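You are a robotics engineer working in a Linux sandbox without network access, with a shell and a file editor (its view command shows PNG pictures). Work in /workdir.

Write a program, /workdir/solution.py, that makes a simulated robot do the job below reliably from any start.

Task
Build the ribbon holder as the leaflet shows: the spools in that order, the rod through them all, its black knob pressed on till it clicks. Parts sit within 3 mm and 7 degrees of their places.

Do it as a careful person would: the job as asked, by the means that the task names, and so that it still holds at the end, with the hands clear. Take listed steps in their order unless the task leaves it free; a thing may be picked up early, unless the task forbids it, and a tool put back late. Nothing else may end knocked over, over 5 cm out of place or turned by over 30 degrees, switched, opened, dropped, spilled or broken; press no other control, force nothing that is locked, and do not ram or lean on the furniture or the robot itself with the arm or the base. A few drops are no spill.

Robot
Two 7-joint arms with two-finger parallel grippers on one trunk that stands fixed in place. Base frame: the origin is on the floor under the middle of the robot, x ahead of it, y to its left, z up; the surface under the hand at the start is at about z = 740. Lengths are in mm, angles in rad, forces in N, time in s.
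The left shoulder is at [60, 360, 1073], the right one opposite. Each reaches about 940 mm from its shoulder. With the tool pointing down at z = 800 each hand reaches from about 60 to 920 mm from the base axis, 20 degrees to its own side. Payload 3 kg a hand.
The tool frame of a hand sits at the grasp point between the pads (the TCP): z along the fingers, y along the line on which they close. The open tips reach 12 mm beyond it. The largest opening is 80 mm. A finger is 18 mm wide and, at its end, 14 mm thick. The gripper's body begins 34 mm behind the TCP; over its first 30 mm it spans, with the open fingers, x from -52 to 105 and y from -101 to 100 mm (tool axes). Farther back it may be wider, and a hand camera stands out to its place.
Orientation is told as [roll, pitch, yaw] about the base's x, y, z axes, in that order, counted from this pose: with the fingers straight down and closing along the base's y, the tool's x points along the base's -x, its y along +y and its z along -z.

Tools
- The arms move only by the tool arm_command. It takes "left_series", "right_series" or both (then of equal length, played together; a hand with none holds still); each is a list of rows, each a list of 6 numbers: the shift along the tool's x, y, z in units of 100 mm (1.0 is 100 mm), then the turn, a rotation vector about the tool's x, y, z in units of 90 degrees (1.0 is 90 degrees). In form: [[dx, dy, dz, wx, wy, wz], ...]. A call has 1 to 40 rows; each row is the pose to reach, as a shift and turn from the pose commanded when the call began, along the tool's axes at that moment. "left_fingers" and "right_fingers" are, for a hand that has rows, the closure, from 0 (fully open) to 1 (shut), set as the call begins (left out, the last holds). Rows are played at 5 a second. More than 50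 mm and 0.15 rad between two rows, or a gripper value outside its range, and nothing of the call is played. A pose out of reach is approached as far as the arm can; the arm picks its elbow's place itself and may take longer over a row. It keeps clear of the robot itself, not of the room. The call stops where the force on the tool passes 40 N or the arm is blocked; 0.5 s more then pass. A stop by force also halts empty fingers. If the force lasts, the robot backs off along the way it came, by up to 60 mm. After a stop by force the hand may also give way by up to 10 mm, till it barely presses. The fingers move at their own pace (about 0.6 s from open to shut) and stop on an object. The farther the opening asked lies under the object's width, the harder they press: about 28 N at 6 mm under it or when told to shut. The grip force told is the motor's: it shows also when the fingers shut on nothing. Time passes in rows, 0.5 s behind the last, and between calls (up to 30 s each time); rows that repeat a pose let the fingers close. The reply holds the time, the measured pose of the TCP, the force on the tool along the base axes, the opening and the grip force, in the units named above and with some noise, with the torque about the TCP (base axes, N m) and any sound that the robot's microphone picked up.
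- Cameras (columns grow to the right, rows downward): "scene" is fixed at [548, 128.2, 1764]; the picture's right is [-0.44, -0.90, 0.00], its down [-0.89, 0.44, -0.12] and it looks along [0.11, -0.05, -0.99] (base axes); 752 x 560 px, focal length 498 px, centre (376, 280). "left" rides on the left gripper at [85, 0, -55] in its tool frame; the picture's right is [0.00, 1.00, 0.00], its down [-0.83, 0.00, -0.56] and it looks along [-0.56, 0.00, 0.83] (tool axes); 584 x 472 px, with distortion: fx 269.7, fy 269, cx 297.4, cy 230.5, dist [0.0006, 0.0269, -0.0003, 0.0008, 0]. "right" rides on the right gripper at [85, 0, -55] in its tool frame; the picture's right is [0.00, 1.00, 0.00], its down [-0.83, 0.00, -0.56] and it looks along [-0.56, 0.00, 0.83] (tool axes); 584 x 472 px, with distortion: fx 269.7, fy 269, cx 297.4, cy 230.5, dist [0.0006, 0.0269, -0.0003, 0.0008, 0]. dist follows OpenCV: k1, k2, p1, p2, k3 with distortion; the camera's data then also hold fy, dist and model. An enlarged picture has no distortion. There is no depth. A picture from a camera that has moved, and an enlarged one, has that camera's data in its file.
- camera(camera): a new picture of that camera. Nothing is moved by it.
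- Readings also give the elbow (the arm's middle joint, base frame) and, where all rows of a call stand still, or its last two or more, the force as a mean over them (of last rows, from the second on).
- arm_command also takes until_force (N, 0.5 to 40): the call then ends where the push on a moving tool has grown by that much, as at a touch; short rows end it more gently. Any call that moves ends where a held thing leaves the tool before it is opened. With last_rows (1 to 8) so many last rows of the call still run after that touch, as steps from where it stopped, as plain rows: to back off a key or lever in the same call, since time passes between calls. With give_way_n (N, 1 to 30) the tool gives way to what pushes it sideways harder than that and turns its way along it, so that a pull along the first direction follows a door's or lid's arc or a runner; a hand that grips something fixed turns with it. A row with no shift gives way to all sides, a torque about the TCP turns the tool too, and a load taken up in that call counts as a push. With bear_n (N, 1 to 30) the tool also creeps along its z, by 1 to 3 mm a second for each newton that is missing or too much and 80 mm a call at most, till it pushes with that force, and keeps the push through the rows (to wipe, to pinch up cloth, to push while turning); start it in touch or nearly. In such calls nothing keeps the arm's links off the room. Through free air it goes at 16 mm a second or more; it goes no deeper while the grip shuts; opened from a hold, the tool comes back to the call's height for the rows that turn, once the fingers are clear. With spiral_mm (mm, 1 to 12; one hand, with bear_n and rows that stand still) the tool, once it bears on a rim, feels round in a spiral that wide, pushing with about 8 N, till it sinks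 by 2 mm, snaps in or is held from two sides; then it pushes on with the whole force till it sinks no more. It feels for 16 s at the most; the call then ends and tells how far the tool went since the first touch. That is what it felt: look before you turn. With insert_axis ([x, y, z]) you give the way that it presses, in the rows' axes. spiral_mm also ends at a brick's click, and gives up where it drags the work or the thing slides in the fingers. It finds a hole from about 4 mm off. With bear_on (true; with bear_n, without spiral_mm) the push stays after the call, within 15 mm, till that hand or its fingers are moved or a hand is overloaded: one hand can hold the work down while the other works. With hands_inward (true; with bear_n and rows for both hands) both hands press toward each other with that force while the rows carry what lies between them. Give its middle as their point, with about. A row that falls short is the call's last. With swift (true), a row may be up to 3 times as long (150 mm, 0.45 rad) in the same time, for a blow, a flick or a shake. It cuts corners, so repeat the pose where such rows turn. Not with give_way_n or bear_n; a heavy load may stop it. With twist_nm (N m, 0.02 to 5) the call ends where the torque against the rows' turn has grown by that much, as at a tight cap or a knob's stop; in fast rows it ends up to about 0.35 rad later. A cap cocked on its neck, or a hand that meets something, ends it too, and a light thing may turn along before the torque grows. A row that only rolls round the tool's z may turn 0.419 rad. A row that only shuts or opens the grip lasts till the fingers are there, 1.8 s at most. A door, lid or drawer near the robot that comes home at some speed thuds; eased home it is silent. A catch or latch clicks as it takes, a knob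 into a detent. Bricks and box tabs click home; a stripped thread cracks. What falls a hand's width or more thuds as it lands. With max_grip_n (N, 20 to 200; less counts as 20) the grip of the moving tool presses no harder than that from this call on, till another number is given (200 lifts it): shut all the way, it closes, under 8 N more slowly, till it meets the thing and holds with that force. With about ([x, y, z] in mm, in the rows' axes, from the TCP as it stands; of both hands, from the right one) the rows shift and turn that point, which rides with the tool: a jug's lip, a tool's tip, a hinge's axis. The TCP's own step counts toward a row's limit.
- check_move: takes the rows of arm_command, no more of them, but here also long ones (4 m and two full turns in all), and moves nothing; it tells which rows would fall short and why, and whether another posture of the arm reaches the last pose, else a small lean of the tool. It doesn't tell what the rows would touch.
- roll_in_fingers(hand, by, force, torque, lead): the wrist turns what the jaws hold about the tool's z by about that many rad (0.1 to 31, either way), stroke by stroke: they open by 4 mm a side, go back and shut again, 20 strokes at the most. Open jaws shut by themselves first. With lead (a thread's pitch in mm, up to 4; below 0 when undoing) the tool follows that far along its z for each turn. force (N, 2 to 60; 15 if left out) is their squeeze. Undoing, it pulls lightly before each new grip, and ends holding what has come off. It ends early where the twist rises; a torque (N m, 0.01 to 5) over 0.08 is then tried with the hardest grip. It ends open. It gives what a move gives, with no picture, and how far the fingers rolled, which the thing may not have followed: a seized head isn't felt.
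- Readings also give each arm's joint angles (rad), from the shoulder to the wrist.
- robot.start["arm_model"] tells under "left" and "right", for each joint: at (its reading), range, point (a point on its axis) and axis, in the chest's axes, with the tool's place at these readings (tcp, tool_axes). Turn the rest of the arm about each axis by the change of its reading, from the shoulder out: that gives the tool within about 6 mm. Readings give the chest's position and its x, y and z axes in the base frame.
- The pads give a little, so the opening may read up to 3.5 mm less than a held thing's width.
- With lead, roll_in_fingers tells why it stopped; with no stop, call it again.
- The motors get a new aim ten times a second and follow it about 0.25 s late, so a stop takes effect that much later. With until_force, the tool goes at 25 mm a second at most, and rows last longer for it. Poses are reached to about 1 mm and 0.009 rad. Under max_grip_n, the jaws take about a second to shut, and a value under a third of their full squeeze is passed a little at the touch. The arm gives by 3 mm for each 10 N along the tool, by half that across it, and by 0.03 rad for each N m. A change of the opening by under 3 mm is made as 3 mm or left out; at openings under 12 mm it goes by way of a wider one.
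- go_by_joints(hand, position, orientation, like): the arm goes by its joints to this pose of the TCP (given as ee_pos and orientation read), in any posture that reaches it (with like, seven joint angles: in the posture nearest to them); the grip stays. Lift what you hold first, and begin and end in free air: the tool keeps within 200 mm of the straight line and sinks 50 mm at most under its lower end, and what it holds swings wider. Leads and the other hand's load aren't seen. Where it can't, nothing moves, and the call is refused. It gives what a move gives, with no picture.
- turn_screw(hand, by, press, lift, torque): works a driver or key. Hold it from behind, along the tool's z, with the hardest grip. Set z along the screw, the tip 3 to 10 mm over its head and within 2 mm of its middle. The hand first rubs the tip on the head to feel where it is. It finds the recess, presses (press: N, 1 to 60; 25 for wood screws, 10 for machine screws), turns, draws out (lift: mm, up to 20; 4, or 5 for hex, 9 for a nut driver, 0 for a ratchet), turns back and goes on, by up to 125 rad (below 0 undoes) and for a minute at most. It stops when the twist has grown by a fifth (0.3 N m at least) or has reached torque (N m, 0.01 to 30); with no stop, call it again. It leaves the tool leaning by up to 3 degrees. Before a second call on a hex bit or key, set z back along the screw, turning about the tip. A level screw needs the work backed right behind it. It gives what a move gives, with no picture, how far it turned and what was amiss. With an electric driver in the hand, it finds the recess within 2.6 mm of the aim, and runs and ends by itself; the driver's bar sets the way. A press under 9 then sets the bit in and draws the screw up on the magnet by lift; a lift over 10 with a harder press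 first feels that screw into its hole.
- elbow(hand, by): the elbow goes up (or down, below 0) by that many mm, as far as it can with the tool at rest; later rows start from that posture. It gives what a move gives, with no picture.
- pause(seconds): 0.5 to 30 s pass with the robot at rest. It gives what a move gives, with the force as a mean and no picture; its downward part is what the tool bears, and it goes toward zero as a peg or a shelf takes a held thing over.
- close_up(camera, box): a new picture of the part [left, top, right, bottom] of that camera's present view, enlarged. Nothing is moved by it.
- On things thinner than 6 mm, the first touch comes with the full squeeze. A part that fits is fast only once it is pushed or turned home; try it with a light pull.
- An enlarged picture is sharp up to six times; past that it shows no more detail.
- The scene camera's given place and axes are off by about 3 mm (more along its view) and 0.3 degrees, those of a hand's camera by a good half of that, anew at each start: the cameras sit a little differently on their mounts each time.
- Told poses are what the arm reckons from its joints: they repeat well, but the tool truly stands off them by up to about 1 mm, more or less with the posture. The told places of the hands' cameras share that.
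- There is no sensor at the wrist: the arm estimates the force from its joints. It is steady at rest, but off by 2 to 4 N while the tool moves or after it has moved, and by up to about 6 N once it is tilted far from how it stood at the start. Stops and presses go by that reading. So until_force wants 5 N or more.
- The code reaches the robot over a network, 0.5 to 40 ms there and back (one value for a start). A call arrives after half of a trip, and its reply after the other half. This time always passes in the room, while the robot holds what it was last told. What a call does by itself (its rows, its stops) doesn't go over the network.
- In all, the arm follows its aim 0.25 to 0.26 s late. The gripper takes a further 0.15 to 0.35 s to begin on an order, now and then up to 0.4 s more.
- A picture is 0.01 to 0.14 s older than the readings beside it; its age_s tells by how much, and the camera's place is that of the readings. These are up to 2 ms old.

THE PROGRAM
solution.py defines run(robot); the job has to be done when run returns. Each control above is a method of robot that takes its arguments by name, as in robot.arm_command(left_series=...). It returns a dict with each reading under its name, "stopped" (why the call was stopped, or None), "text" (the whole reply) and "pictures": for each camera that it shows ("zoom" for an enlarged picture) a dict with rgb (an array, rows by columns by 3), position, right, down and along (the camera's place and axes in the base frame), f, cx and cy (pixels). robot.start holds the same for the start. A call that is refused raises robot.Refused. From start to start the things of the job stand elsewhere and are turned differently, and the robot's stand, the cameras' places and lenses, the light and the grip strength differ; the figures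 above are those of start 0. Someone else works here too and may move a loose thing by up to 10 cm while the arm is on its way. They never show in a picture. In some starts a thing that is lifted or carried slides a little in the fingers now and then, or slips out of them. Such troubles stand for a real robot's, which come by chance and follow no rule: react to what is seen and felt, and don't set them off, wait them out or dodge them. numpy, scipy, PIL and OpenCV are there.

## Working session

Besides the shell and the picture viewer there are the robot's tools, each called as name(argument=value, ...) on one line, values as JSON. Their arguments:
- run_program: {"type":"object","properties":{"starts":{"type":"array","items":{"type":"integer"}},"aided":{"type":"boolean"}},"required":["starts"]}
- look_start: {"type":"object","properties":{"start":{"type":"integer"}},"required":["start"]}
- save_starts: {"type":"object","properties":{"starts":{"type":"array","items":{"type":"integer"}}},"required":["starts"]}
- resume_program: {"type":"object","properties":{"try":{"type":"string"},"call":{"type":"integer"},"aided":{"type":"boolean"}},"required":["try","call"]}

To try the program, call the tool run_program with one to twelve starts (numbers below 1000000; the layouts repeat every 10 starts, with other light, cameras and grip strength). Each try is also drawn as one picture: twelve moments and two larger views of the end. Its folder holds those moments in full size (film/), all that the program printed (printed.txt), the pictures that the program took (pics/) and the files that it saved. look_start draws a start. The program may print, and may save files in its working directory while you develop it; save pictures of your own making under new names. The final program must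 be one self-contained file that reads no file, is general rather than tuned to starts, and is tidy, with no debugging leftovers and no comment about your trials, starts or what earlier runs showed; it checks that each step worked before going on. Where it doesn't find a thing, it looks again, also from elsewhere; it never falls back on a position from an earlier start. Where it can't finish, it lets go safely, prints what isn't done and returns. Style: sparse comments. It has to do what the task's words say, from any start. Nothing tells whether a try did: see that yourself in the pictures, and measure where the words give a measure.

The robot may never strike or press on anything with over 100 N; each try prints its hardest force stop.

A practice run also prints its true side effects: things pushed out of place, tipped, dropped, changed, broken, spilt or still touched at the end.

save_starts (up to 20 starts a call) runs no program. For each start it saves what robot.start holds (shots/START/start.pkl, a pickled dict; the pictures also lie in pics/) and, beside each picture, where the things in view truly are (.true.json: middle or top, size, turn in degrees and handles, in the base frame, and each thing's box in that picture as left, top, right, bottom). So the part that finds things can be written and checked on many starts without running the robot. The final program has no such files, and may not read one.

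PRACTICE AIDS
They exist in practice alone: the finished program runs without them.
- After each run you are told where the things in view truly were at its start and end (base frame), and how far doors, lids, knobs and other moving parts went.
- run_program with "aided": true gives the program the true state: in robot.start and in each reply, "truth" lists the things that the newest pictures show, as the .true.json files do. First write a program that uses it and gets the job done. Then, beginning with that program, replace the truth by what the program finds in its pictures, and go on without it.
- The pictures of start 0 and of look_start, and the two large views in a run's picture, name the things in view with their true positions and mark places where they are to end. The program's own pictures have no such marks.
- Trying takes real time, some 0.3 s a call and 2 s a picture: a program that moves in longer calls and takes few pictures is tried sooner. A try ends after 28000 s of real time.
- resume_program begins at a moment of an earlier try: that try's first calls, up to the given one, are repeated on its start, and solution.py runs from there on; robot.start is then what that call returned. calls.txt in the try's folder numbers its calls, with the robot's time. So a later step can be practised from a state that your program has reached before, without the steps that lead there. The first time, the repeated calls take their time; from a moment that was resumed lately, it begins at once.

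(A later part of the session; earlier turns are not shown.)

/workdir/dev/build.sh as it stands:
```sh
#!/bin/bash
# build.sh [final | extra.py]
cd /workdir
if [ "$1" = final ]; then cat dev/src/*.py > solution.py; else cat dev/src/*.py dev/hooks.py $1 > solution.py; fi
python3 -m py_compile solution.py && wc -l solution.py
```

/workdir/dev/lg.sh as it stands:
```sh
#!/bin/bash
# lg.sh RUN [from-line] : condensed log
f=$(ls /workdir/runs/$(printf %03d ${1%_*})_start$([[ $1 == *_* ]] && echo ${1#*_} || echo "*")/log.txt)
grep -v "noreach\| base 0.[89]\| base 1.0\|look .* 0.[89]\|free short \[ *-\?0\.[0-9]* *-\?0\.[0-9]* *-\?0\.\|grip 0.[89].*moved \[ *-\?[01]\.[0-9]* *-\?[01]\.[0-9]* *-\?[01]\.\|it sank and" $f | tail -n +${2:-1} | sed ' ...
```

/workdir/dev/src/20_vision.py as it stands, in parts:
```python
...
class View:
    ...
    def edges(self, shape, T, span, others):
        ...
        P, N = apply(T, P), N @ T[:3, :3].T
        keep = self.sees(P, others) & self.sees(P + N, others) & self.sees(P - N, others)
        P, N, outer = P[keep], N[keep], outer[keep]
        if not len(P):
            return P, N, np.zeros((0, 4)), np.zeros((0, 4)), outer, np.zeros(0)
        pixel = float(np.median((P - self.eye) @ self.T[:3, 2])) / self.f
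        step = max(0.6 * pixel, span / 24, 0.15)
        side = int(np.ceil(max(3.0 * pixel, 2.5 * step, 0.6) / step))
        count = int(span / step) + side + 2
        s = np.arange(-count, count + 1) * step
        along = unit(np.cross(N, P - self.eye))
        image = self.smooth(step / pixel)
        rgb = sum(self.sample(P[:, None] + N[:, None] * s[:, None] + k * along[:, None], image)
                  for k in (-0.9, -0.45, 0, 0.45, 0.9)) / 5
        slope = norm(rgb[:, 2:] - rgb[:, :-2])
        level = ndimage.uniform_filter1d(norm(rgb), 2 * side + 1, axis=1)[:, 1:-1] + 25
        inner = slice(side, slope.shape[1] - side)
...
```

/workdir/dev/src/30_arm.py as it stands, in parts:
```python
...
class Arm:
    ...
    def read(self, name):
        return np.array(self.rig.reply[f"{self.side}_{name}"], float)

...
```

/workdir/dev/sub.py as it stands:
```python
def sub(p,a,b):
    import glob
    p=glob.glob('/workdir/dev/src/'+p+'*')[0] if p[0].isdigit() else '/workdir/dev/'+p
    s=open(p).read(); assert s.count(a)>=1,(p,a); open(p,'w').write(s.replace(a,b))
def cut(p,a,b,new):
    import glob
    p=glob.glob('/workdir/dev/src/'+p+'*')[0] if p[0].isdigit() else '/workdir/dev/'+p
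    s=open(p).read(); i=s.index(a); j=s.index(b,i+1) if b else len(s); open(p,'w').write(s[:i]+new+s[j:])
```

run_program(starts=[220,221,222,223,224,225,226,227,228,229,230,231])

```text
start 220: the program ran to its end; ended at 700 s after 481 calls; force stops 0; side effects: none; picture: runs/046_start220/film.png
truly, at the start (base frame, mm): ribbon holder base middle [733.0, 63.0, 751.0], turned 51.0 degrees; satin ribbon spool middle [795.0, 248.0, 771.0], turned 38.0 degrees; satin ribbon spool middle [705.0, 331.0, 771.0], turned 38.0 degrees; satin ribbon spool middle [795.0, 358.0, 771.0], turned 38.0 degrees; satin ribbon spool middle [705.0, 275.0, 771.0], turned 38.0 degrees; satin ribbon spool middle [795.0, 303.0, 771.0], turned 38.0 degrees; end panel middle [600.0, 256.0, 746.0], turned 88.0 degrees; end panel middle [727.0, -127.0, 754.0], turned 3.0 degrees; spool rod middle [751.0, -270.0, 764.0], turned -90.0 degrees; top rail middle [723.0, -200.0, 754.0], turned 0.0 degrees; rod knob middle [897.0, 101.0, 750.0], turned -15.0 degrees; holder parts board middle [750.0, -195.0, 752.0], turned -90.0 degrees; reel board middle [750.0, 303.0, 747.0], turned -90.0 degrees
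truly, at the end (base frame, mm): ribbon holder base middle [631.0, 55.0, 751.0], turned -90.0 degrees; satin ribbon spool middle [631.0, 113.0, 778.0], turned 0.0 degrees; satin ribbon spool middle [631.0, 84.0, 778.0], turned 0.0 degrees; satin ribbon spool middle [631.0, 55.0, 778.0], turned 0.0 degrees; satin ribbon spool middle [631.0, 26.0, 778.0], turned -180.0 degrees; satin ribbon spool middle [631.0, -3.0, 778.0], turned 0.0 degrees; end panel middle [631.0, 139.0, 796.0], turned -90.0 degrees; end panel middle [631.0, -29.0, 796.0], turned 90.0 degrees; spool rod middle [631.0, 53.0, 778.0], turned 0.0 degrees; top rail middle [631.0, 56.0, 834.0], turned 90.0 degrees; rod knob middle [631.0, 156.0, 778.0], turned 2.0 degrees
CRASH
CRASH
CRASH
The ribbon holder is built.

start 221: the program ran to its end; ended at 654 s after 413 calls; force stops 0; side effects: none; picture: runs/046_start221/film.png
truly, at the start (base frame, mm): ribbon holder base middle [796.0, -159.0, 751.0], turned -102.0 degrees; satin ribbon spool middle [795.0, 48.0, 771.0], turned 38.0 degrees; satin ribbon spool middle [705.0, 131.0, 771.0], turned 38.0 degrees; satin ribbon spool middle [795.0, 158.0, 771.0], turned 38.0 degrees; satin ribbon spool middle [705.0, 75.0, 771.0], turned 38.0 degrees; satin ribbon spool middle [795.0, 103.0, 771.0], turned 38.0 degrees; end panel middle [935.0, -267.0, 746.0], turned -121.0 degrees; end panel middle [637.0, -177.0, 746.0], turned 7.0 degrees; spool rod middle [730.0, -497.0, 764.0], turned -91.0 degrees; top rail middle [704.0, -383.0, 754.0], turned -151.0 degrees; rod knob middle [633.0, -278.0, 750.0], turned -91.0 degrees; reel board middle [750.0, 103.0, 747.0], turned -90.0 degrees; holder parts board middle [730.0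, -421.0, 752.0], turned -91.0 degrees
truly, at the end (base frame, mm): ribbon holder base middle [631.0, -109.0, 751.0], turned -91.0 degrees; satin ribbon spool middle [632.0, -51.0, 778.0], turned -1.0 degrees; satin ribbon spool middle [631.0, -80.0, 778.0], turned -1.0 degrees; satin ribbon spool middle [631.0, -109.0, 778.0], turned -1.0 degrees; satin ribbon spool middle [631.0, -138.0, 778.0], turned -1.0 degrees; satin ribbon spool middle [630.0, -167.0, 778.0], turned -1.0 degrees; end panel middle [632.0, -25.0, 796.0], turned -90.0 degrees; end panel middle [630.0, -193.0, 796.0], turned 89.0 degrees; spool rod middle [631.0, -111.0, 778.0], turned -1.0 degrees; top rail middle [632.0, -109.0, 834.0], turned -91.0 degrees; rod knob middle [633.0, -8.0, 778.0], turned -1.0 degrees; holder parts board middle [730.0, -423.0, 752.0], turned -90.0 degrees
The ribbon holder is built.

start 222: the program ran to its end; ended at 579 s after 394 calls; force stops 0; side effects: none; picture: runs/046_start222/film.png
truly, at the start (base frame, mm): ribbon holder base middle [756.0, -77.0, 751.0], turned -113.0 degrees; satin ribbon spool middle [795.0, 98.0, 771.0], turned 38.0 degrees; satin ribbon spool middle [705.0, 181.0, 771.0], turned 38.0 degrees; satin ribbon spool middle [795.0, 208.0, 771.0], turned 38.0 degrees; satin ribbon spool middle [705.0, 125.0, 771.0], turned 38.0 degrees; satin ribbon spool middle [795.0, 153.0, 771.0], turned 38.0 degrees; end panel middle [866.0, -282.0, 754.0], turned 13.0 degrees; end panel middle [612.0, -178.0, 746.0], turned -94.0 degrees; spool rod middle [757.0, -457.0, 764.0], turned -87.0 degrees; top rail middle [726.0, -388.0, 754.0], turned 3.0 degrees; rod knob middle [636.0, -331.0, 758.0], turned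 -115.0 degrees; reel board middle [750.0, 153.0, 747.0], turned -90.0 degrees; holder parts board middle [753.0, -382.0, 752.0], turned -87.0 degrees
truly, at the end (base frame, mm): ribbon holder base middle [692.0, -70.0, 751.0], turned -70.0 degrees; satin ribbon spool middle [673.0, -16.0, 778.0], turned 19.0 degrees; satin ribbon spool middle [682.0, -43.0, 778.0], turned 20.0 degrees; satin ribbon spool middle [692.0, -71.0, 778.0], turned 20.0 degrees; satin ribbon spool middle [702.0, -98.0, 778.0], turned 20.0 degrees; satin ribbon spool middle [711.0, -125.0, 778.0], turned 20.0 degrees; end panel middle [720.0, -149.0, 796.0], turned 109.0 degrees; end panel middle [664.0, 9.0, 796.0], turned -70.0 degrees; spool rod middle [693.0, -73.0, 778.0], turned 20.0 degrees; top rail middle [692.0, -70.0, 834.0], turned -71.0 degrees; rod knob middle [658.0, 25.0, 778.0], turned 19.0 degrees; holder parts board middle [753.0, -382.0, 752.0], turned -87.0 degrees
The ribbon holder is built.

start 223: the program ran to its end; ended at 449 s after 336 calls; force stops 0; side effects: none; picture: runs/046_start223/film.png
truly, at the start (base frame, mm): ribbon holder base middle [824.0, 80.0, 751.0], turned 47.0 degrees; satin ribbon spool middle [795.0, 248.0, 771.0], turned 38.0 degrees; satin ribbon spool middle [705.0, 331.0, 771.0], turned 38.0 degrees; satin ribbon spool middle [795.0, 358.0, 771.0], turned 38.0 degrees; satin ribbon spool middle [705.0, 275.0, 771.0], turned 38.0 degrees; satin ribbon spool middle [795.0, 303.0, 771.0], turned 38.0 degrees; end panel middle [628.0, 137.0, 746.0], turned 2.0 degrees; end panel middle [632.0, -3.0, 746.0], turned -91.0 degrees; spool rod middle [784.0, -278.0, 764.0], turned -80.0 degrees; top rail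 middle [745.0, -214.0, 754.0], turned 10.0 degrees; rod knob middle [645.0, -290.0, 758.0], turned 105.0 degrees; holder parts board middle [770.0, -204.0, 752.0], turned -80.0 degrees; reel board middle [750.0, 303.0, 747.0], turned -90.0 degrees; yellow t-shirt middle [772.0, -473.0, 762.0], its own corners (two of the hem, then the upper outer ends) [[721.0, -480.0, 745.0], [740.0, -471.0, 742.0], [810.0, -530.0, 741.0], [688.0, -395.0, 741.0]], the middle of its top edge [820.0, -429.0, 742.0], 22% lying open
truly, at the end (base frame, mm): ribbon holder base middle [662.0, 84.0, 751.0], turned -80.0 degrees; satin ribbon spool middle [652.0, 140.0, 778.0], turned 10.0 degrees; satin ribbon spool middle [657.0, 112.0, 778.0], turned 10.0 degrees; satin ribbon spool middle [662.0, 84.0, 778.0], turned 10.0 degrees; satin ribbon spool middle [667.0, 55.0, 778.0], turned 10.0 degrees; satin ribbon spool middle [672.0, 26.0, 778.0], turned 10.0 degrees; end panel middle [677.0, 1.0, 796.0], turned 101.0 degrees; end panel middle [648.0, 166.0, 796.0], turned -80.0 degrees; spool rod middle [663.0, 81.0, 778.0], turned 10.0 degrees; top rail middle [662.0, 84.0, 834.0], turned 100.0 degrees; rod knob middle [645.0, 183.0, 778.0], turned -170.0 degrees
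The ribbon holder is built.

start 224: the program ran to its end; ended at 500 s after 370 calls; force stops 0; side effects: none; picture: runs/046_start224/film.png
truly, at the start (base frame, mm): ribbon holder base middle [769.0, -60.0, 751.0], turned -94.0 degrees; satin ribbon spool middle [790.0, 151.0, 771.0], turned 37.0 degrees; satin ribbon spool middle [702.0, 236.0, 771.0], turned 36.0 degrees; satin ribbon spool middle [793.0, 260.0, 771.0], turned 36.0 degrees; satin ribbon spool middle [700.0, 180.0, 771.0], turned 37.0 degrees; satin ribbon spool middle [791.0, 206.0, 771.0], turned 36.0 degrees; end panel middle [649.0, -174.0, 751.0], turned 75.0 degrees; end panel middle [849.0, -222.0, 754.0], turned 160.0 degrees; spool rod middle [732.0, -380.0, 764.0], turned -87.0 degrees; top rail middle [700.0, -311.0, 754.0], turned 3.0 degrees; rod knob middle [897.0, -98.0, 750.0], turned 33.0 degrees; reel board middle [746.0, 207.0, 747.0], turned -91.0 degrees; holder parts board middle [727.0, -305.0, 752.0], turned -87.0 degrees
truly, at the end (base frame, mm): ribbon holder base middle [621.0, 1.0, 751.0], turned -89.0 degrees; satin ribbon spool middle [620.0, 58.0, 778.0], turned 1.0 degrees; satin ribbon spool middle [620.0, 30.0, 778.0], turned 1.0 degrees; satin ribbon spool middle [621.0, 1.0, 778.0], turned 1.0 degrees; satin ribbon spool middle [621.0, -29.0, 778.0], turned 1.0 degrees; satin ribbon spool middle [621.0, -57.0, 778.0], turned 1.0 degrees; end panel middle [622.0, -83.0, 796.0], turned -89.0 degrees; end panel middle [620.0, 85.0, 796.0], turned 91.0 degrees; spool rod middle [621.0, -2.0, 778.0], turned 1.0 degrees; top rail middle [621.0, 1.0, 834.0], turned 91.0 degrees; rod knob middle [619.0, 102.0, 778.0], turned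 -179.0 degrees; holder parts board middle [727.0, -305.0, 752.0], turned -87.0 degrees
The ribbon holder is built.

start 225: the program ran to its end; ended at 578 s after 409 calls; force stops 0; side effects: none; picture: runs/046_start225/film.png
truly, at the start (base frame, mm): ribbon holder base middle [783.0, -45.0, 751.0], turned 48.0 degrees; satin ribbon spool middle [795.0, 148.0, 771.0], turned 38.0 degrees; satin ribbon spool middle [705.0, 231.0, 771.0], turned 38.0 degrees; satin ribbon spool middle [795.0, 258.0, 771.0], turned 38.0 degrees; satin ribbon spool middle [705.0, 175.0, 771.0], turned 38.0 degrees; satin ribbon spool middle [795.0, 203.0, 771.0], turned 38.0 degrees; end panel middle [608.0, -25.0, 746.0], turned 131.0 degrees; end panel middle [757.0, -229.0, 754.0], turned -14.0 degrees; spool rod middle [769.0, -379.0, 764.0], turned -90.0 degrees; top rail middle [741.0, -309.0, 754.0], turned 0.0 degrees; rod knob middle [645.0, -196.0, 758.0], turned 44.0 degrees; reel board middle [750.0, 203.0, 747.0], turned -90.0 degrees; holder parts board middle [768.0, -304.0, 752.0], turned -90.0 degrees
truly, at the end (base frame, mm): ribbon holder base middle [635.0, -16.0, 751.0], turned -90.0 degrees; satin ribbon spool middle [635.0, 41.0, 778.0], turned 0.0 degrees; satin ribbon spool middle [635.0, 12.0, 778.0], turned 0.0 degrees; satin ribbon spool middle [635.0, -16.0, 778.0], turned 0.0 degrees; satin ribbon spool middle [635.0, -45.0, 778.0], turned 0.0 degrees; satin ribbon spool middle [635.0, -74.0, 778.0], turned 0.0 degrees; end panel middle [635.0, 68.0, 796.0], turned 90.0 degrees; end panel middle [635.0, -100.0, 796.0], turned -90.0 degrees; spool rod middle [635.0, -19.0, 778.0], turned 0.0 degrees; top rail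 middle [635.0, -16.0, 834.0], turned 90.0 degrees; rod knob middle [635.0, 85.0, 778.0], turned 180.0 degrees
CRASH
The ribbon holder is built.

start 226: the program ran to its end; ended at 513 s after 363 calls; force stops 0; side effects: none; picture: runs/046_start226/film.png
truly, at the start (base frame, mm): ribbon holder base middle [817.0, -93.0, 751.0], turned -19.0 degrees; satin ribbon spool middle [795.0, 98.0, 771.0], turned 38.0 degrees; satin ribbon spool middle [705.0, 181.0, 771.0], turned 38.0 degrees; satin ribbon spool middle [795.0, 208.0, 771.0], turned 38.0 degrees; satin ribbon spool middle [705.0, 125.0, 771.0], turned 38.0 degrees; satin ribbon spool middle [795.0, 153.0, 771.0], turned 38.0 degrees; end panel middle [586.0, -13.0, 746.0], turned -89.0 degrees; end panel middle [597.0, -155.0, 746.0], turned -103.0 degrees; spool rod middle [773.0, -451.0, 764.0], turned -94.0 degrees; top rail middle [751.0, -379.0, 754.0], turned -4.0 degrees; rod knob middle [662.0, -203.0, 750.0], turned -44.0 degrees; reel board middle [750.0, 153.0, 747.0], turned -90.0 degrees; holder parts board middle [778.0, -376.0, 752.0], turned -94.0 degrees
truly, at the end (base frame, mm): ribbon holder base middle [700.0, -68.0, 751.0], turned -71.0 degrees; satin ribbon spool middle [680.0, -14.0, 778.0], turned 19.0 degrees; satin ribbon spool middle [690.0, -41.0, 778.0], turned -161.0 degrees; satin ribbon spool middle [700.0, -68.0, 778.0], turned 19.0 degrees; satin ribbon spool middle [709.0, -96.0, 778.0], turned 19.0 degrees; satin ribbon spool middle [719.0, -123.0, 778.0], turned 19.0 degrees; end panel middle [728.0, -147.0, 796.0], turned -71.0 degrees; end panel middle [672.0, 11.0, 796.0], turned 109.0 degrees; spool rod middle [701.0,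 -71.0, 778.0], turned 19.0 degrees; top rail middle [700.0, -68.0, 834.0], turned 109.0 degrees; rod knob middle [666.0, 27.0, 778.0], turned 19.0 degrees
The ribbon holder is built.

start 227: the program ran to its end; ended at 594 s after 359 calls; force stops 0; side effects: none; picture: runs/046_start227/film.png
truly, at the start (base frame, mm): ribbon holder base middle [745.0, -49.0, 751.0], turned -138.0 degrees; satin ribbon spool middle [795.0, 148.0, 771.0], turned 38.0 degrees; satin ribbon spool middle [705.0, 231.0, 771.0], turned 38.0 degrees; satin ribbon spool middle [795.0, 258.0, 771.0], turned 38.0 degrees; satin ribbon spool middle [705.0, 175.0, 771.0], turned 38.0 degrees; satin ribbon spool middle [795.0, 203.0, 771.0], turned 38.0 degrees; end panel middle [674.0, -223.0, 754.0], turned -5.0 degrees; end panel middle [888.0, -298.0, 752.0], turned -73.0 degrees; spool rod middle [726.0, -373.0, 764.0], turned -95.0 degrees; top rail middle [683.0, -286.0, 754.0], turned -2.0 degrees; rod knob middle [812.0, -309.0, 758.0], turned 63.0 degrees; reel board middle [750.0, 203.0, 747.0], turned -90.0 degrees; holder parts board middle [732.0, -298.0, 752.0], turned -95.0 degrees
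truly, at the end (base frame, mm): ribbon holder base middle [632.0, -8.0, 751.0], turned -90.0 degrees; satin ribbon spool middle [632.0, 50.0, 778.0], turned 0.0 degrees; satin ribbon spool middle [632.0, 21.0, 778.0], turned 180.0 degrees; satin ribbon spool middle [632.0, -8.0, 778.0], turned 0.0 degrees; satin ribbon spool middle [632.0, -37.0, 778.0], turned 0.0 degrees; satin ribbon spool middle [632.0, -66.0, 778.0], turned 0.0 degrees; end panel middle [632.0, -92.0, 796.0], turned 81.0 degrees; end panel middle [632.0, 76.0, 796.0], turned -105.0 degrees; spool rod middle [632.0, -10.0, 778.0], turned 0.0 degrees; top rail middle [632.0, -7.0, 834.0], turned 90.0 degrees; rod knob middle [632.0, 93.0, 778.0], turned 180.0 degrees; holder parts board middle [732.0, -300.0, 752.0], turned -95.0 degrees
The ribbon holder is built.

start 228: the program ran to its end; ended at 637 s after 453 calls; force stops 0; side effects: none; picture: runs/046_start228/film.png
truly, at the start (base frame, mm): ribbon holder base middle [809.0, -99.0, 751.0], turned -7.0 degrees; satin ribbon spool middle [795.0, 98.0, 771.0], turned 38.0 degrees; satin ribbon spool middle [705.0, 181.0, 771.0], turned 38.0 degrees; satin ribbon spool middle [795.0, 208.0, 771.0], turned 38.0 degrees; satin ribbon spool middle [705.0, 125.0, 771.0], turned 38.0 degrees; satin ribbon spool middle [795.0, 153.0, 771.0], turned 38.0 degrees; end panel middle [682.0, -265.0, 754.0], turned 57.0 degrees; end panel middle [628.0, -84.0, 746.0], turned -101.0 degrees; spool rod middle [751.0, -420.0, 764.0], turned -90.0 degrees; top rail middle [723.0, -350.0, 754.0], turned 0.0 degrees; rod knob middle [698.0, -497.0, 750.0], turned -16.0 degrees; holder parts board middle [750.0, -345.0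, 752.0], turned -90.0 degrees; reel board middle [750.0, 153.0, 747.0], turned -90.0 degrees
truly, at the end (base frame, mm): ribbon holder base middle [630.0, -57.0, 751.0], turned -90.0 degrees; satin ribbon spool middle [630.0, 1.0, 778.0], turned 0.0 degrees; satin ribbon spool middle [630.0, -29.0, 778.0], turned 0.0 degrees; satin ribbon spool middle [630.0, -57.0, 778.0], turned 0.0 degrees; satin ribbon spool middle [630.0, -86.0, 778.0], turned 180.0 degrees; satin ribbon spool middle [630.0, -115.0, 778.0], turned 0.0 degrees; end panel middle [631.0, 27.0, 796.0], turned -91.0 degrees; end panel middle [630.0, -141.0, 796.0], turned 89.0 degrees; spool rod middle [630.0, -60.0, 778.0], turned 0.0 degrees; top rail middle [630.0, -57.0, 834.0], turned -90.0 degrees; rod knob middle [631.0, 44.0, 778.0], turned 180.0 degrees; holder parts board middle [750.0, -345.0, 752.0], turned -90.0 degrees
CRASH
CRASH
The ribbon holder is built.

start 229: the program ran to its end; ended at 650 s after 434 calls; force stops 0; side effects: none; picture: runs/046_start229/film.png
truly, at the start (base frame, mm): ribbon holder base middle [743.0, -144.0, 751.0], turned 136.0 degrees; satin ribbon spool middle [795.0, 48.0, 771.0], turned 38.0 degrees; satin ribbon spool middle [705.0, 131.0, 771.0], turned 38.0 degrees; satin ribbon spool middle [795.0, 158.0, 771.0], turned 38.0 degrees; satin ribbon spool middle [705.0, 75.0, 771.0], turned 38.0 degrees; satin ribbon spool middle [795.0, 103.0, 771.0], turned 38.0 degrees; end panel middle [917.0, -213.0, 746.0], turned 88.0 degrees; end panel middle [764.0, -325.0, 754.0], turned -175.0 degrees; spool rod middle [751.0, -470.0, 764.0], turned -90.0 degrees; top rail middle [707.0, -408.0, 754.0], turned -1.0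 degrees; rod knob middle [668.0, -325.0, 758.0], turned 76.0 degrees; reel board middle [750.0, 103.0, 747.0], turned -90.0 degrees; holder parts board middle [750.0, -395.0, 752.0], turned -90.0 degrees
truly, at the end (base frame, mm): ribbon holder base middle [633.0, -118.0, 751.0], turned -89.0 degrees; satin ribbon spool middle [632.0, -61.0, 778.0], turned 1.0 degrees; satin ribbon spool middle [632.0, -90.0, 778.0], turned 1.0 degrees; satin ribbon spool middle [633.0, -118.0, 778.0], turned 1.0 degrees; satin ribbon spool middle [633.0, -147.0, 778.0], turned -179.0 degrees; satin ribbon spool middle [633.0, -176.0, 778.0], turned 1.0 degrees; end panel middle [634.0, -202.0, 796.0], turned -72.0 degrees; end panel middle [632.0, -34.0, 796.0], turned 74.0 degrees; spool rod middle [633.0, -121.0, 778.0], turned 1.0 degrees; top rail middle [633.0, -117.0, 834.0], turned 91.0 degrees; rod knob middle [632.0, -17.0, 778.0], turned 1.0 degrees; holder parts board middle [750.0, -395.0, 752.0], turned -90.0 degrees
The ribbon holder is built.

start 230: the program ran to its end; ended at 538 s after 368 calls; force stops 0; side effects: none; picture: runs/046_start230/film.png
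truly, at the start (base frame, mm): ribbon holder base middle [733.0, 63.0, 751.0], turned 51.0 degrees; satin ribbon spool middle [795.0, 248.0, 771.0], turned 38.0 degrees; satin ribbon spool middle [705.0, 331.0, 771.0], turned 38.0 degrees; satin ribbon spool middle [795.0, 358.0, 771.0], turned 38.0 degrees; satin ribbon spool middle [705.0, 275.0, 771.0], turned 38.0 degrees; satin ribbon spool middle [795.0, 303.0, 771.0], turned 38.0 degrees; end panel middle [600.0, 256.0, 746.0], turned 88.0 degrees; end panel middle [727.0, -127.0, 754.0], turned 3.0 degrees; spool rod middle [751.0, -270.0, 764.0], turned -90.0 degrees; top rail middle [723.0, -200.0, 754.0], turned 0.0 degrees; rod knob middle [897.0, 101.0, 750.0], turned -15.0 degrees; reel board middle [750.0, 303.0, 747.0], turned -90.0 degrees; holder parts board middle [750.0, -195.0, 752.0], turned -90.0 degrees
truly, at the end (base frame, mm): ribbon holder base middle [633.0, 54.0, 751.0], turned -90.0 degrees; satin ribbon spool middle [633.0, 112.0, 778.0], turned 0.0 degrees; satin ribbon spool middle [633.0, 82.0, 778.0], turned 0.0 degrees; satin ribbon spool middle [633.0, 54.0, 778.0], turned 180.0 degrees; satin ribbon spool middle [633.0, 24.0, 778.0], turned 180.0 degrees; satin ribbon spool middle [632.0, -4.0, 778.0], turned 0.0 degrees; end panel middle [632.0, -30.0, 796.0], turned -90.0 degrees; end panel middle [633.0, 138.0, 796.0], turned 89.0 degrees; spool rod middle [633.0, 51.0, 778.0], turned 0.0 degrees; top rail middle [633.0, 54.0, 834.0], turned 90.0 degrees; rod knob middle [633.0, 155.0, 778.0], turned -177.0 degrees
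The ribbon holder is built.

start 231: the program ran to its end; ended at 590 s after 380 calls; force stops 0; side effects: none; picture: runs/046_start231/film.png
truly, at the start (base frame, mm): ribbon holder base middle [796.0, -159.0, 751.0], turned -102.0 degrees; satin ribbon spool middle [795.0, 48.0, 771.0], turned 38.0 degrees; satin ribbon spool middle [705.0, 131.0, 771.0], turned 38.0 degrees; satin ribbon spool middle [795.0, 158.0, 771.0], turned 38.0 degrees; satin ribbon spool middle [705.0, 75.0, 771.0], turned 38.0 degrees; satin ribbon spool middle [795.0, 103.0, 771.0], turned 38.0 degrees; end panel middle [935.0, -267.0, 746.0], turned -121.0 degrees; end panel middle [637.0, -177.0, 746.0], turned 7.0 degrees; spool rod middle [730.0, -497.0, 764.0], turned -91.0 degrees; top rail middle [704.0, -383.0, 754.0], turned -151.0 degrees; rod knob middle [633.0, -278.0, 750.0], turned -91.0 degrees; holder parts board middle [730.0, -421.0, 752.0], turned -91.0 degrees
truly, at the end (base frame, mm): ribbon holder base middle [632.0, -105.0, 751.0], turned -90.0 degrees; satin ribbon spool middle [631.0, -47.0, 778.0], turned 0.0 degrees; satin ribbon spool middle [631.0, -76.0, 778.0], turned 0.0 degrees; satin ribbon spool middle [632.0, -105.0, 778.0], turned 0.0 degrees; satin ribbon spool middle [632.0, -134.0, 778.0], turned 0.0 degrees; satin ribbon spool middle [632.0, -163.0, 778.0], turned 0.0 degrees; end panel middle [632.0, -189.0, 796.0], turned 90.0 degrees; end panel middle [632.0, -21.0, 796.0], turned -89.0 degrees; spool rod middle [632.0, -107.0, 778.0], turned 0.0 degrees; top rail middle [632.0, -105.0, 834.0], turned -90.0 degrees; rod knob middle [632.0, -4.0, 778.0], turned 0.0 degrees; holder parts board middle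 [730.0, -421.0, 752.0], turned -91.0 degrees
The ribbon holder is built.
```

```bash
cd /workdir; grep -h -A14 CRASH runs/046_start220/log.txt | head -18 | cut -c1-170; grep -h -A14 CRASH runs/046_*/log.txt | grep Error | cut -c1-200; grep "TROUBLE\|STOP\|SWING\|drag\|CRASH" runs/046_*/log.txt | sed 's/runs.046_start//; s/.log.txt//; s/  */ /g' | cut -c1-140
```

```text
284  CRASH ^^^^^
  File "solution.py", line 1929, in see_base
    if k == 0 and len(edges_of(view, pieces, T, 1.0, others)[0]) < 70:
                      ~~~~~~~~^^^^^^^^^^^^^^^^^^^^^^^^^^^^^^
  File "solution.py", line 2414, in edges_of
    r = _eo(view, pieces, T, span, others)
  File "solution.py", line 419, in edges_of
    return [np.concatenate(column) for column in zip(*found)]
            ~~~~~~~~~~~~~~^^^^^^^^
ValueError: all the input array dimensions except for the concatenation axis must match exactly, but along dimension 1, the array at index 0 has size 3 and the array at i

284  == clear_hands  wall 690
287   put_away right
291    grip 0.98 [ 656.3 -270.1  793.6] moved [-0.1  0.  -0.1] [-0.   0.1 -0. ]
293    feel right hit short [0.1 0.1 6. ] F [ 1.1 -0.3  0. ]
--
322  CRASH ^^^^^
  File "solution.py", line 1929, in see_base
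ValueError: all the input array dimensions except for the concatenation axis must match exactly, but along dimension 1, the array at index 0 has size 3 and the array at index 1 has size 4
ValueError: all the input array dimensions except for the concatenation axis must match exactly, but along dimension 1, the array at index 0 has size 3 and the array at index 1 has size 4
ValueError: all the input array dimensions except for the concatenation axis must match exactly, but along dimension 1, the array at index 0 has size 3 and the array at index 1 has size 4
ValueError: all the input array dimensions except for the concatenation axis must match exactly, but along dimension 1, the array at index 0 has size 3 and the array at index 1 has size 4
ValueError: all the input array dimensions except for the concatenation axis must match exactly, but along dimension 1, the array at index 0 has size 3 and the array at index 1 has size 4
ValueError: all the input array dimensions except for the concatenation axis must match exactly, but along dimension 1, the array at index 0 has size 3 and the array at index 1 has size 4
220:284 CRASH ^^^^^
220:322 CRASH ^^^^^
220:360 CRASH ^^^^^
221: 63 TROUBLE in pick the fingers did not close on the yellow spool
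221: 89 drag first panel
221: 93 drag first panel
222:224 STOP stopped in row 5 (left hand): it sank and bears again, or is held from two sides; the comm
222:338 TROUBLE in pick there is no way to take the knob
224: 60 TROUBLE in pick there is no way to take the knob
224: 66 TROUBLE in pick there is no way to take the knob
224:159 STOP stopped in row 5 (right hand): it sank and bears again, or is held from two sides; the com
225:263 CRASH ^^^^^
225:290 TROUBLE in pick there is no way to take the knob
226:159 STOP stopped in row 7 (left hand): the held thing left the tool; the commanded pose is now the 
226:159 TROUBLE in lower the left arm stopped on its way: stopped in row 7 (left hand): the held thing left the tool; the commanded pose is 
226:160 TROUBLE the green spool slipped out of the fingers
226:330 STOP stopped in row 7 (right hand): the held thing left the tool; the commanded pose is now the
226:330 TROUBLE in lower the right arm stopped on its way: stopped in row 7 (right hand): the held thing left the tool; the commanded pose i
226:331 TROUBLE the top rail slipped out of the fingers
227: 42 TROUBLE in pick there is no way to take the knob
227: 60 drag second panel
227: 64 drag second panel
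227: 74 drag second panel
227:147 STOP stopped in row 5 (right hand): it sank and bears again, or is held from two sides; the com
228:276 CRASH ^^^^^
228:314 CRASH ^^^^^
229: 31 STOP stopped in row 15 (right hand): the held thing left the tool; the commanded pose is now th
229: 31 TROUBLE in lay_base the right arm stopped on its way: stopped in row 15 (right hand): the held thing left the tool; the commanded po
229: 32 TROUBLE the base slipped out of the fingers
229: 63 TROUBLE in pick there is no way to take the knob
229:107 drag second panel
229:111 drag second panel
229:171 STOP stopped in row 4 (right hand): the held thing left the tool; the commanded pose is now the
229:171 TROUBLE in lower the right arm stopped on its way: stopped in row 4 (right hand): the held thing left the tool; the commanded pose i
229:172 TROUBLE the first panel slipped out of the fingers
229:282 STOP stopped in row 5 (right hand): the held thing left the tool; the commanded pose is now the
229:282 TROUBLE in lower the right arm stopped on its way: stopped in row 5 (right hand): the held thing left the tool; the commanded pose i
229:283 TROUBLE the blue spool slipped out of the fingers
230: 69 STOP stopped in row 6 (right hand): the held thing left the tool; the commanded pose is now the
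230: 69 TROUBLE in restage the right arm stopped on its way: stopped in row 6 (right hand): the held thing left the tool; the commanded pose
230: 70 TROUBLE the first panel slipped out of the fingers
231: 27 TROUBLE in pick the fingers met something above the first panel
231: 67 drag second panel
231: 70 drag second panel
231:105 drag first panel
231:112 drag first panel
```

```bash
cd /workdir; python3 - <<'EOF'
exec(open('dev/sub.py').read())
sub('20','count = int(span / step) + side + 2','count = max(int(span / step), 1) + side + 2')
EOF
dev/build.sh; ls runs/046_start220 | grep -v "^f[0-9]\|^st[0-9]"; dev/lg.sh 46_221 1 150 | awk '$1+0>=50 && $1+0<=100' | head -50
```

```text
2417 solution.py
calls.txt
film
film.png
log.txt
pics
postures.txt
printed.txt
solution.py
 51 find yellow spool [ 747.6 -241.1 785.4] [ 0.9 -0.3 -0.1]
 55 look yellow 0.53 [ 741. -230. 785.5] moved [-6.6 11.2 0.1] [ -2.9 -4.1 -15.4]
 57 find yellow spool [ 747.4 -185.1 780.2] [ 0.9 -0.2 0.4]
 57 look yellow 0.69 [ 752.2 -181.9 771.6] moved [ 4.8 3.3 -8.7] [-48.6 10.3 -21.9]
 59 find yellow spool [ 748.9 -180.4 779.7] [ 0.9 -0.2 0.4]
 63 TROUBLE in pick the fingers did not close on the yellow spool
 63 == clear_hands wall 297
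 68 search yellow spool
 72 find yellow spool [705.7 117.1 780.3] [-0.7 0.6 -0.5]
 73 == lay_base wall 335
 81 picked base right c0.0 [ 796.7 -159.5 765.3] y-12.4 t0.3 -> [ 629.9 -110. 765.8] y-0.1 t0.2 w34.7
 86 feel right hit short [ 0.6 -0.2 3.6] F [-0.1 0.3 -1.2]
 89 == lower first panel wall 365
 89 gather
 89 restage first panel 30
 89 drag first panel
 93 restage first panel 30
 93 drag first panel
 98 feel right hit short [-0. -0.3 8. ] F [-1. -1.8 1.3]
 98 touch right -1.0
 99 stroke [ 917.2 -260.6 767.2] y161.0 t40.0 [ 810.9 -216.6 767.2] y161.0 t40.0 end [ 1.7 -0.2 -0.3] [-0.5 -0.4 -0. ]
```

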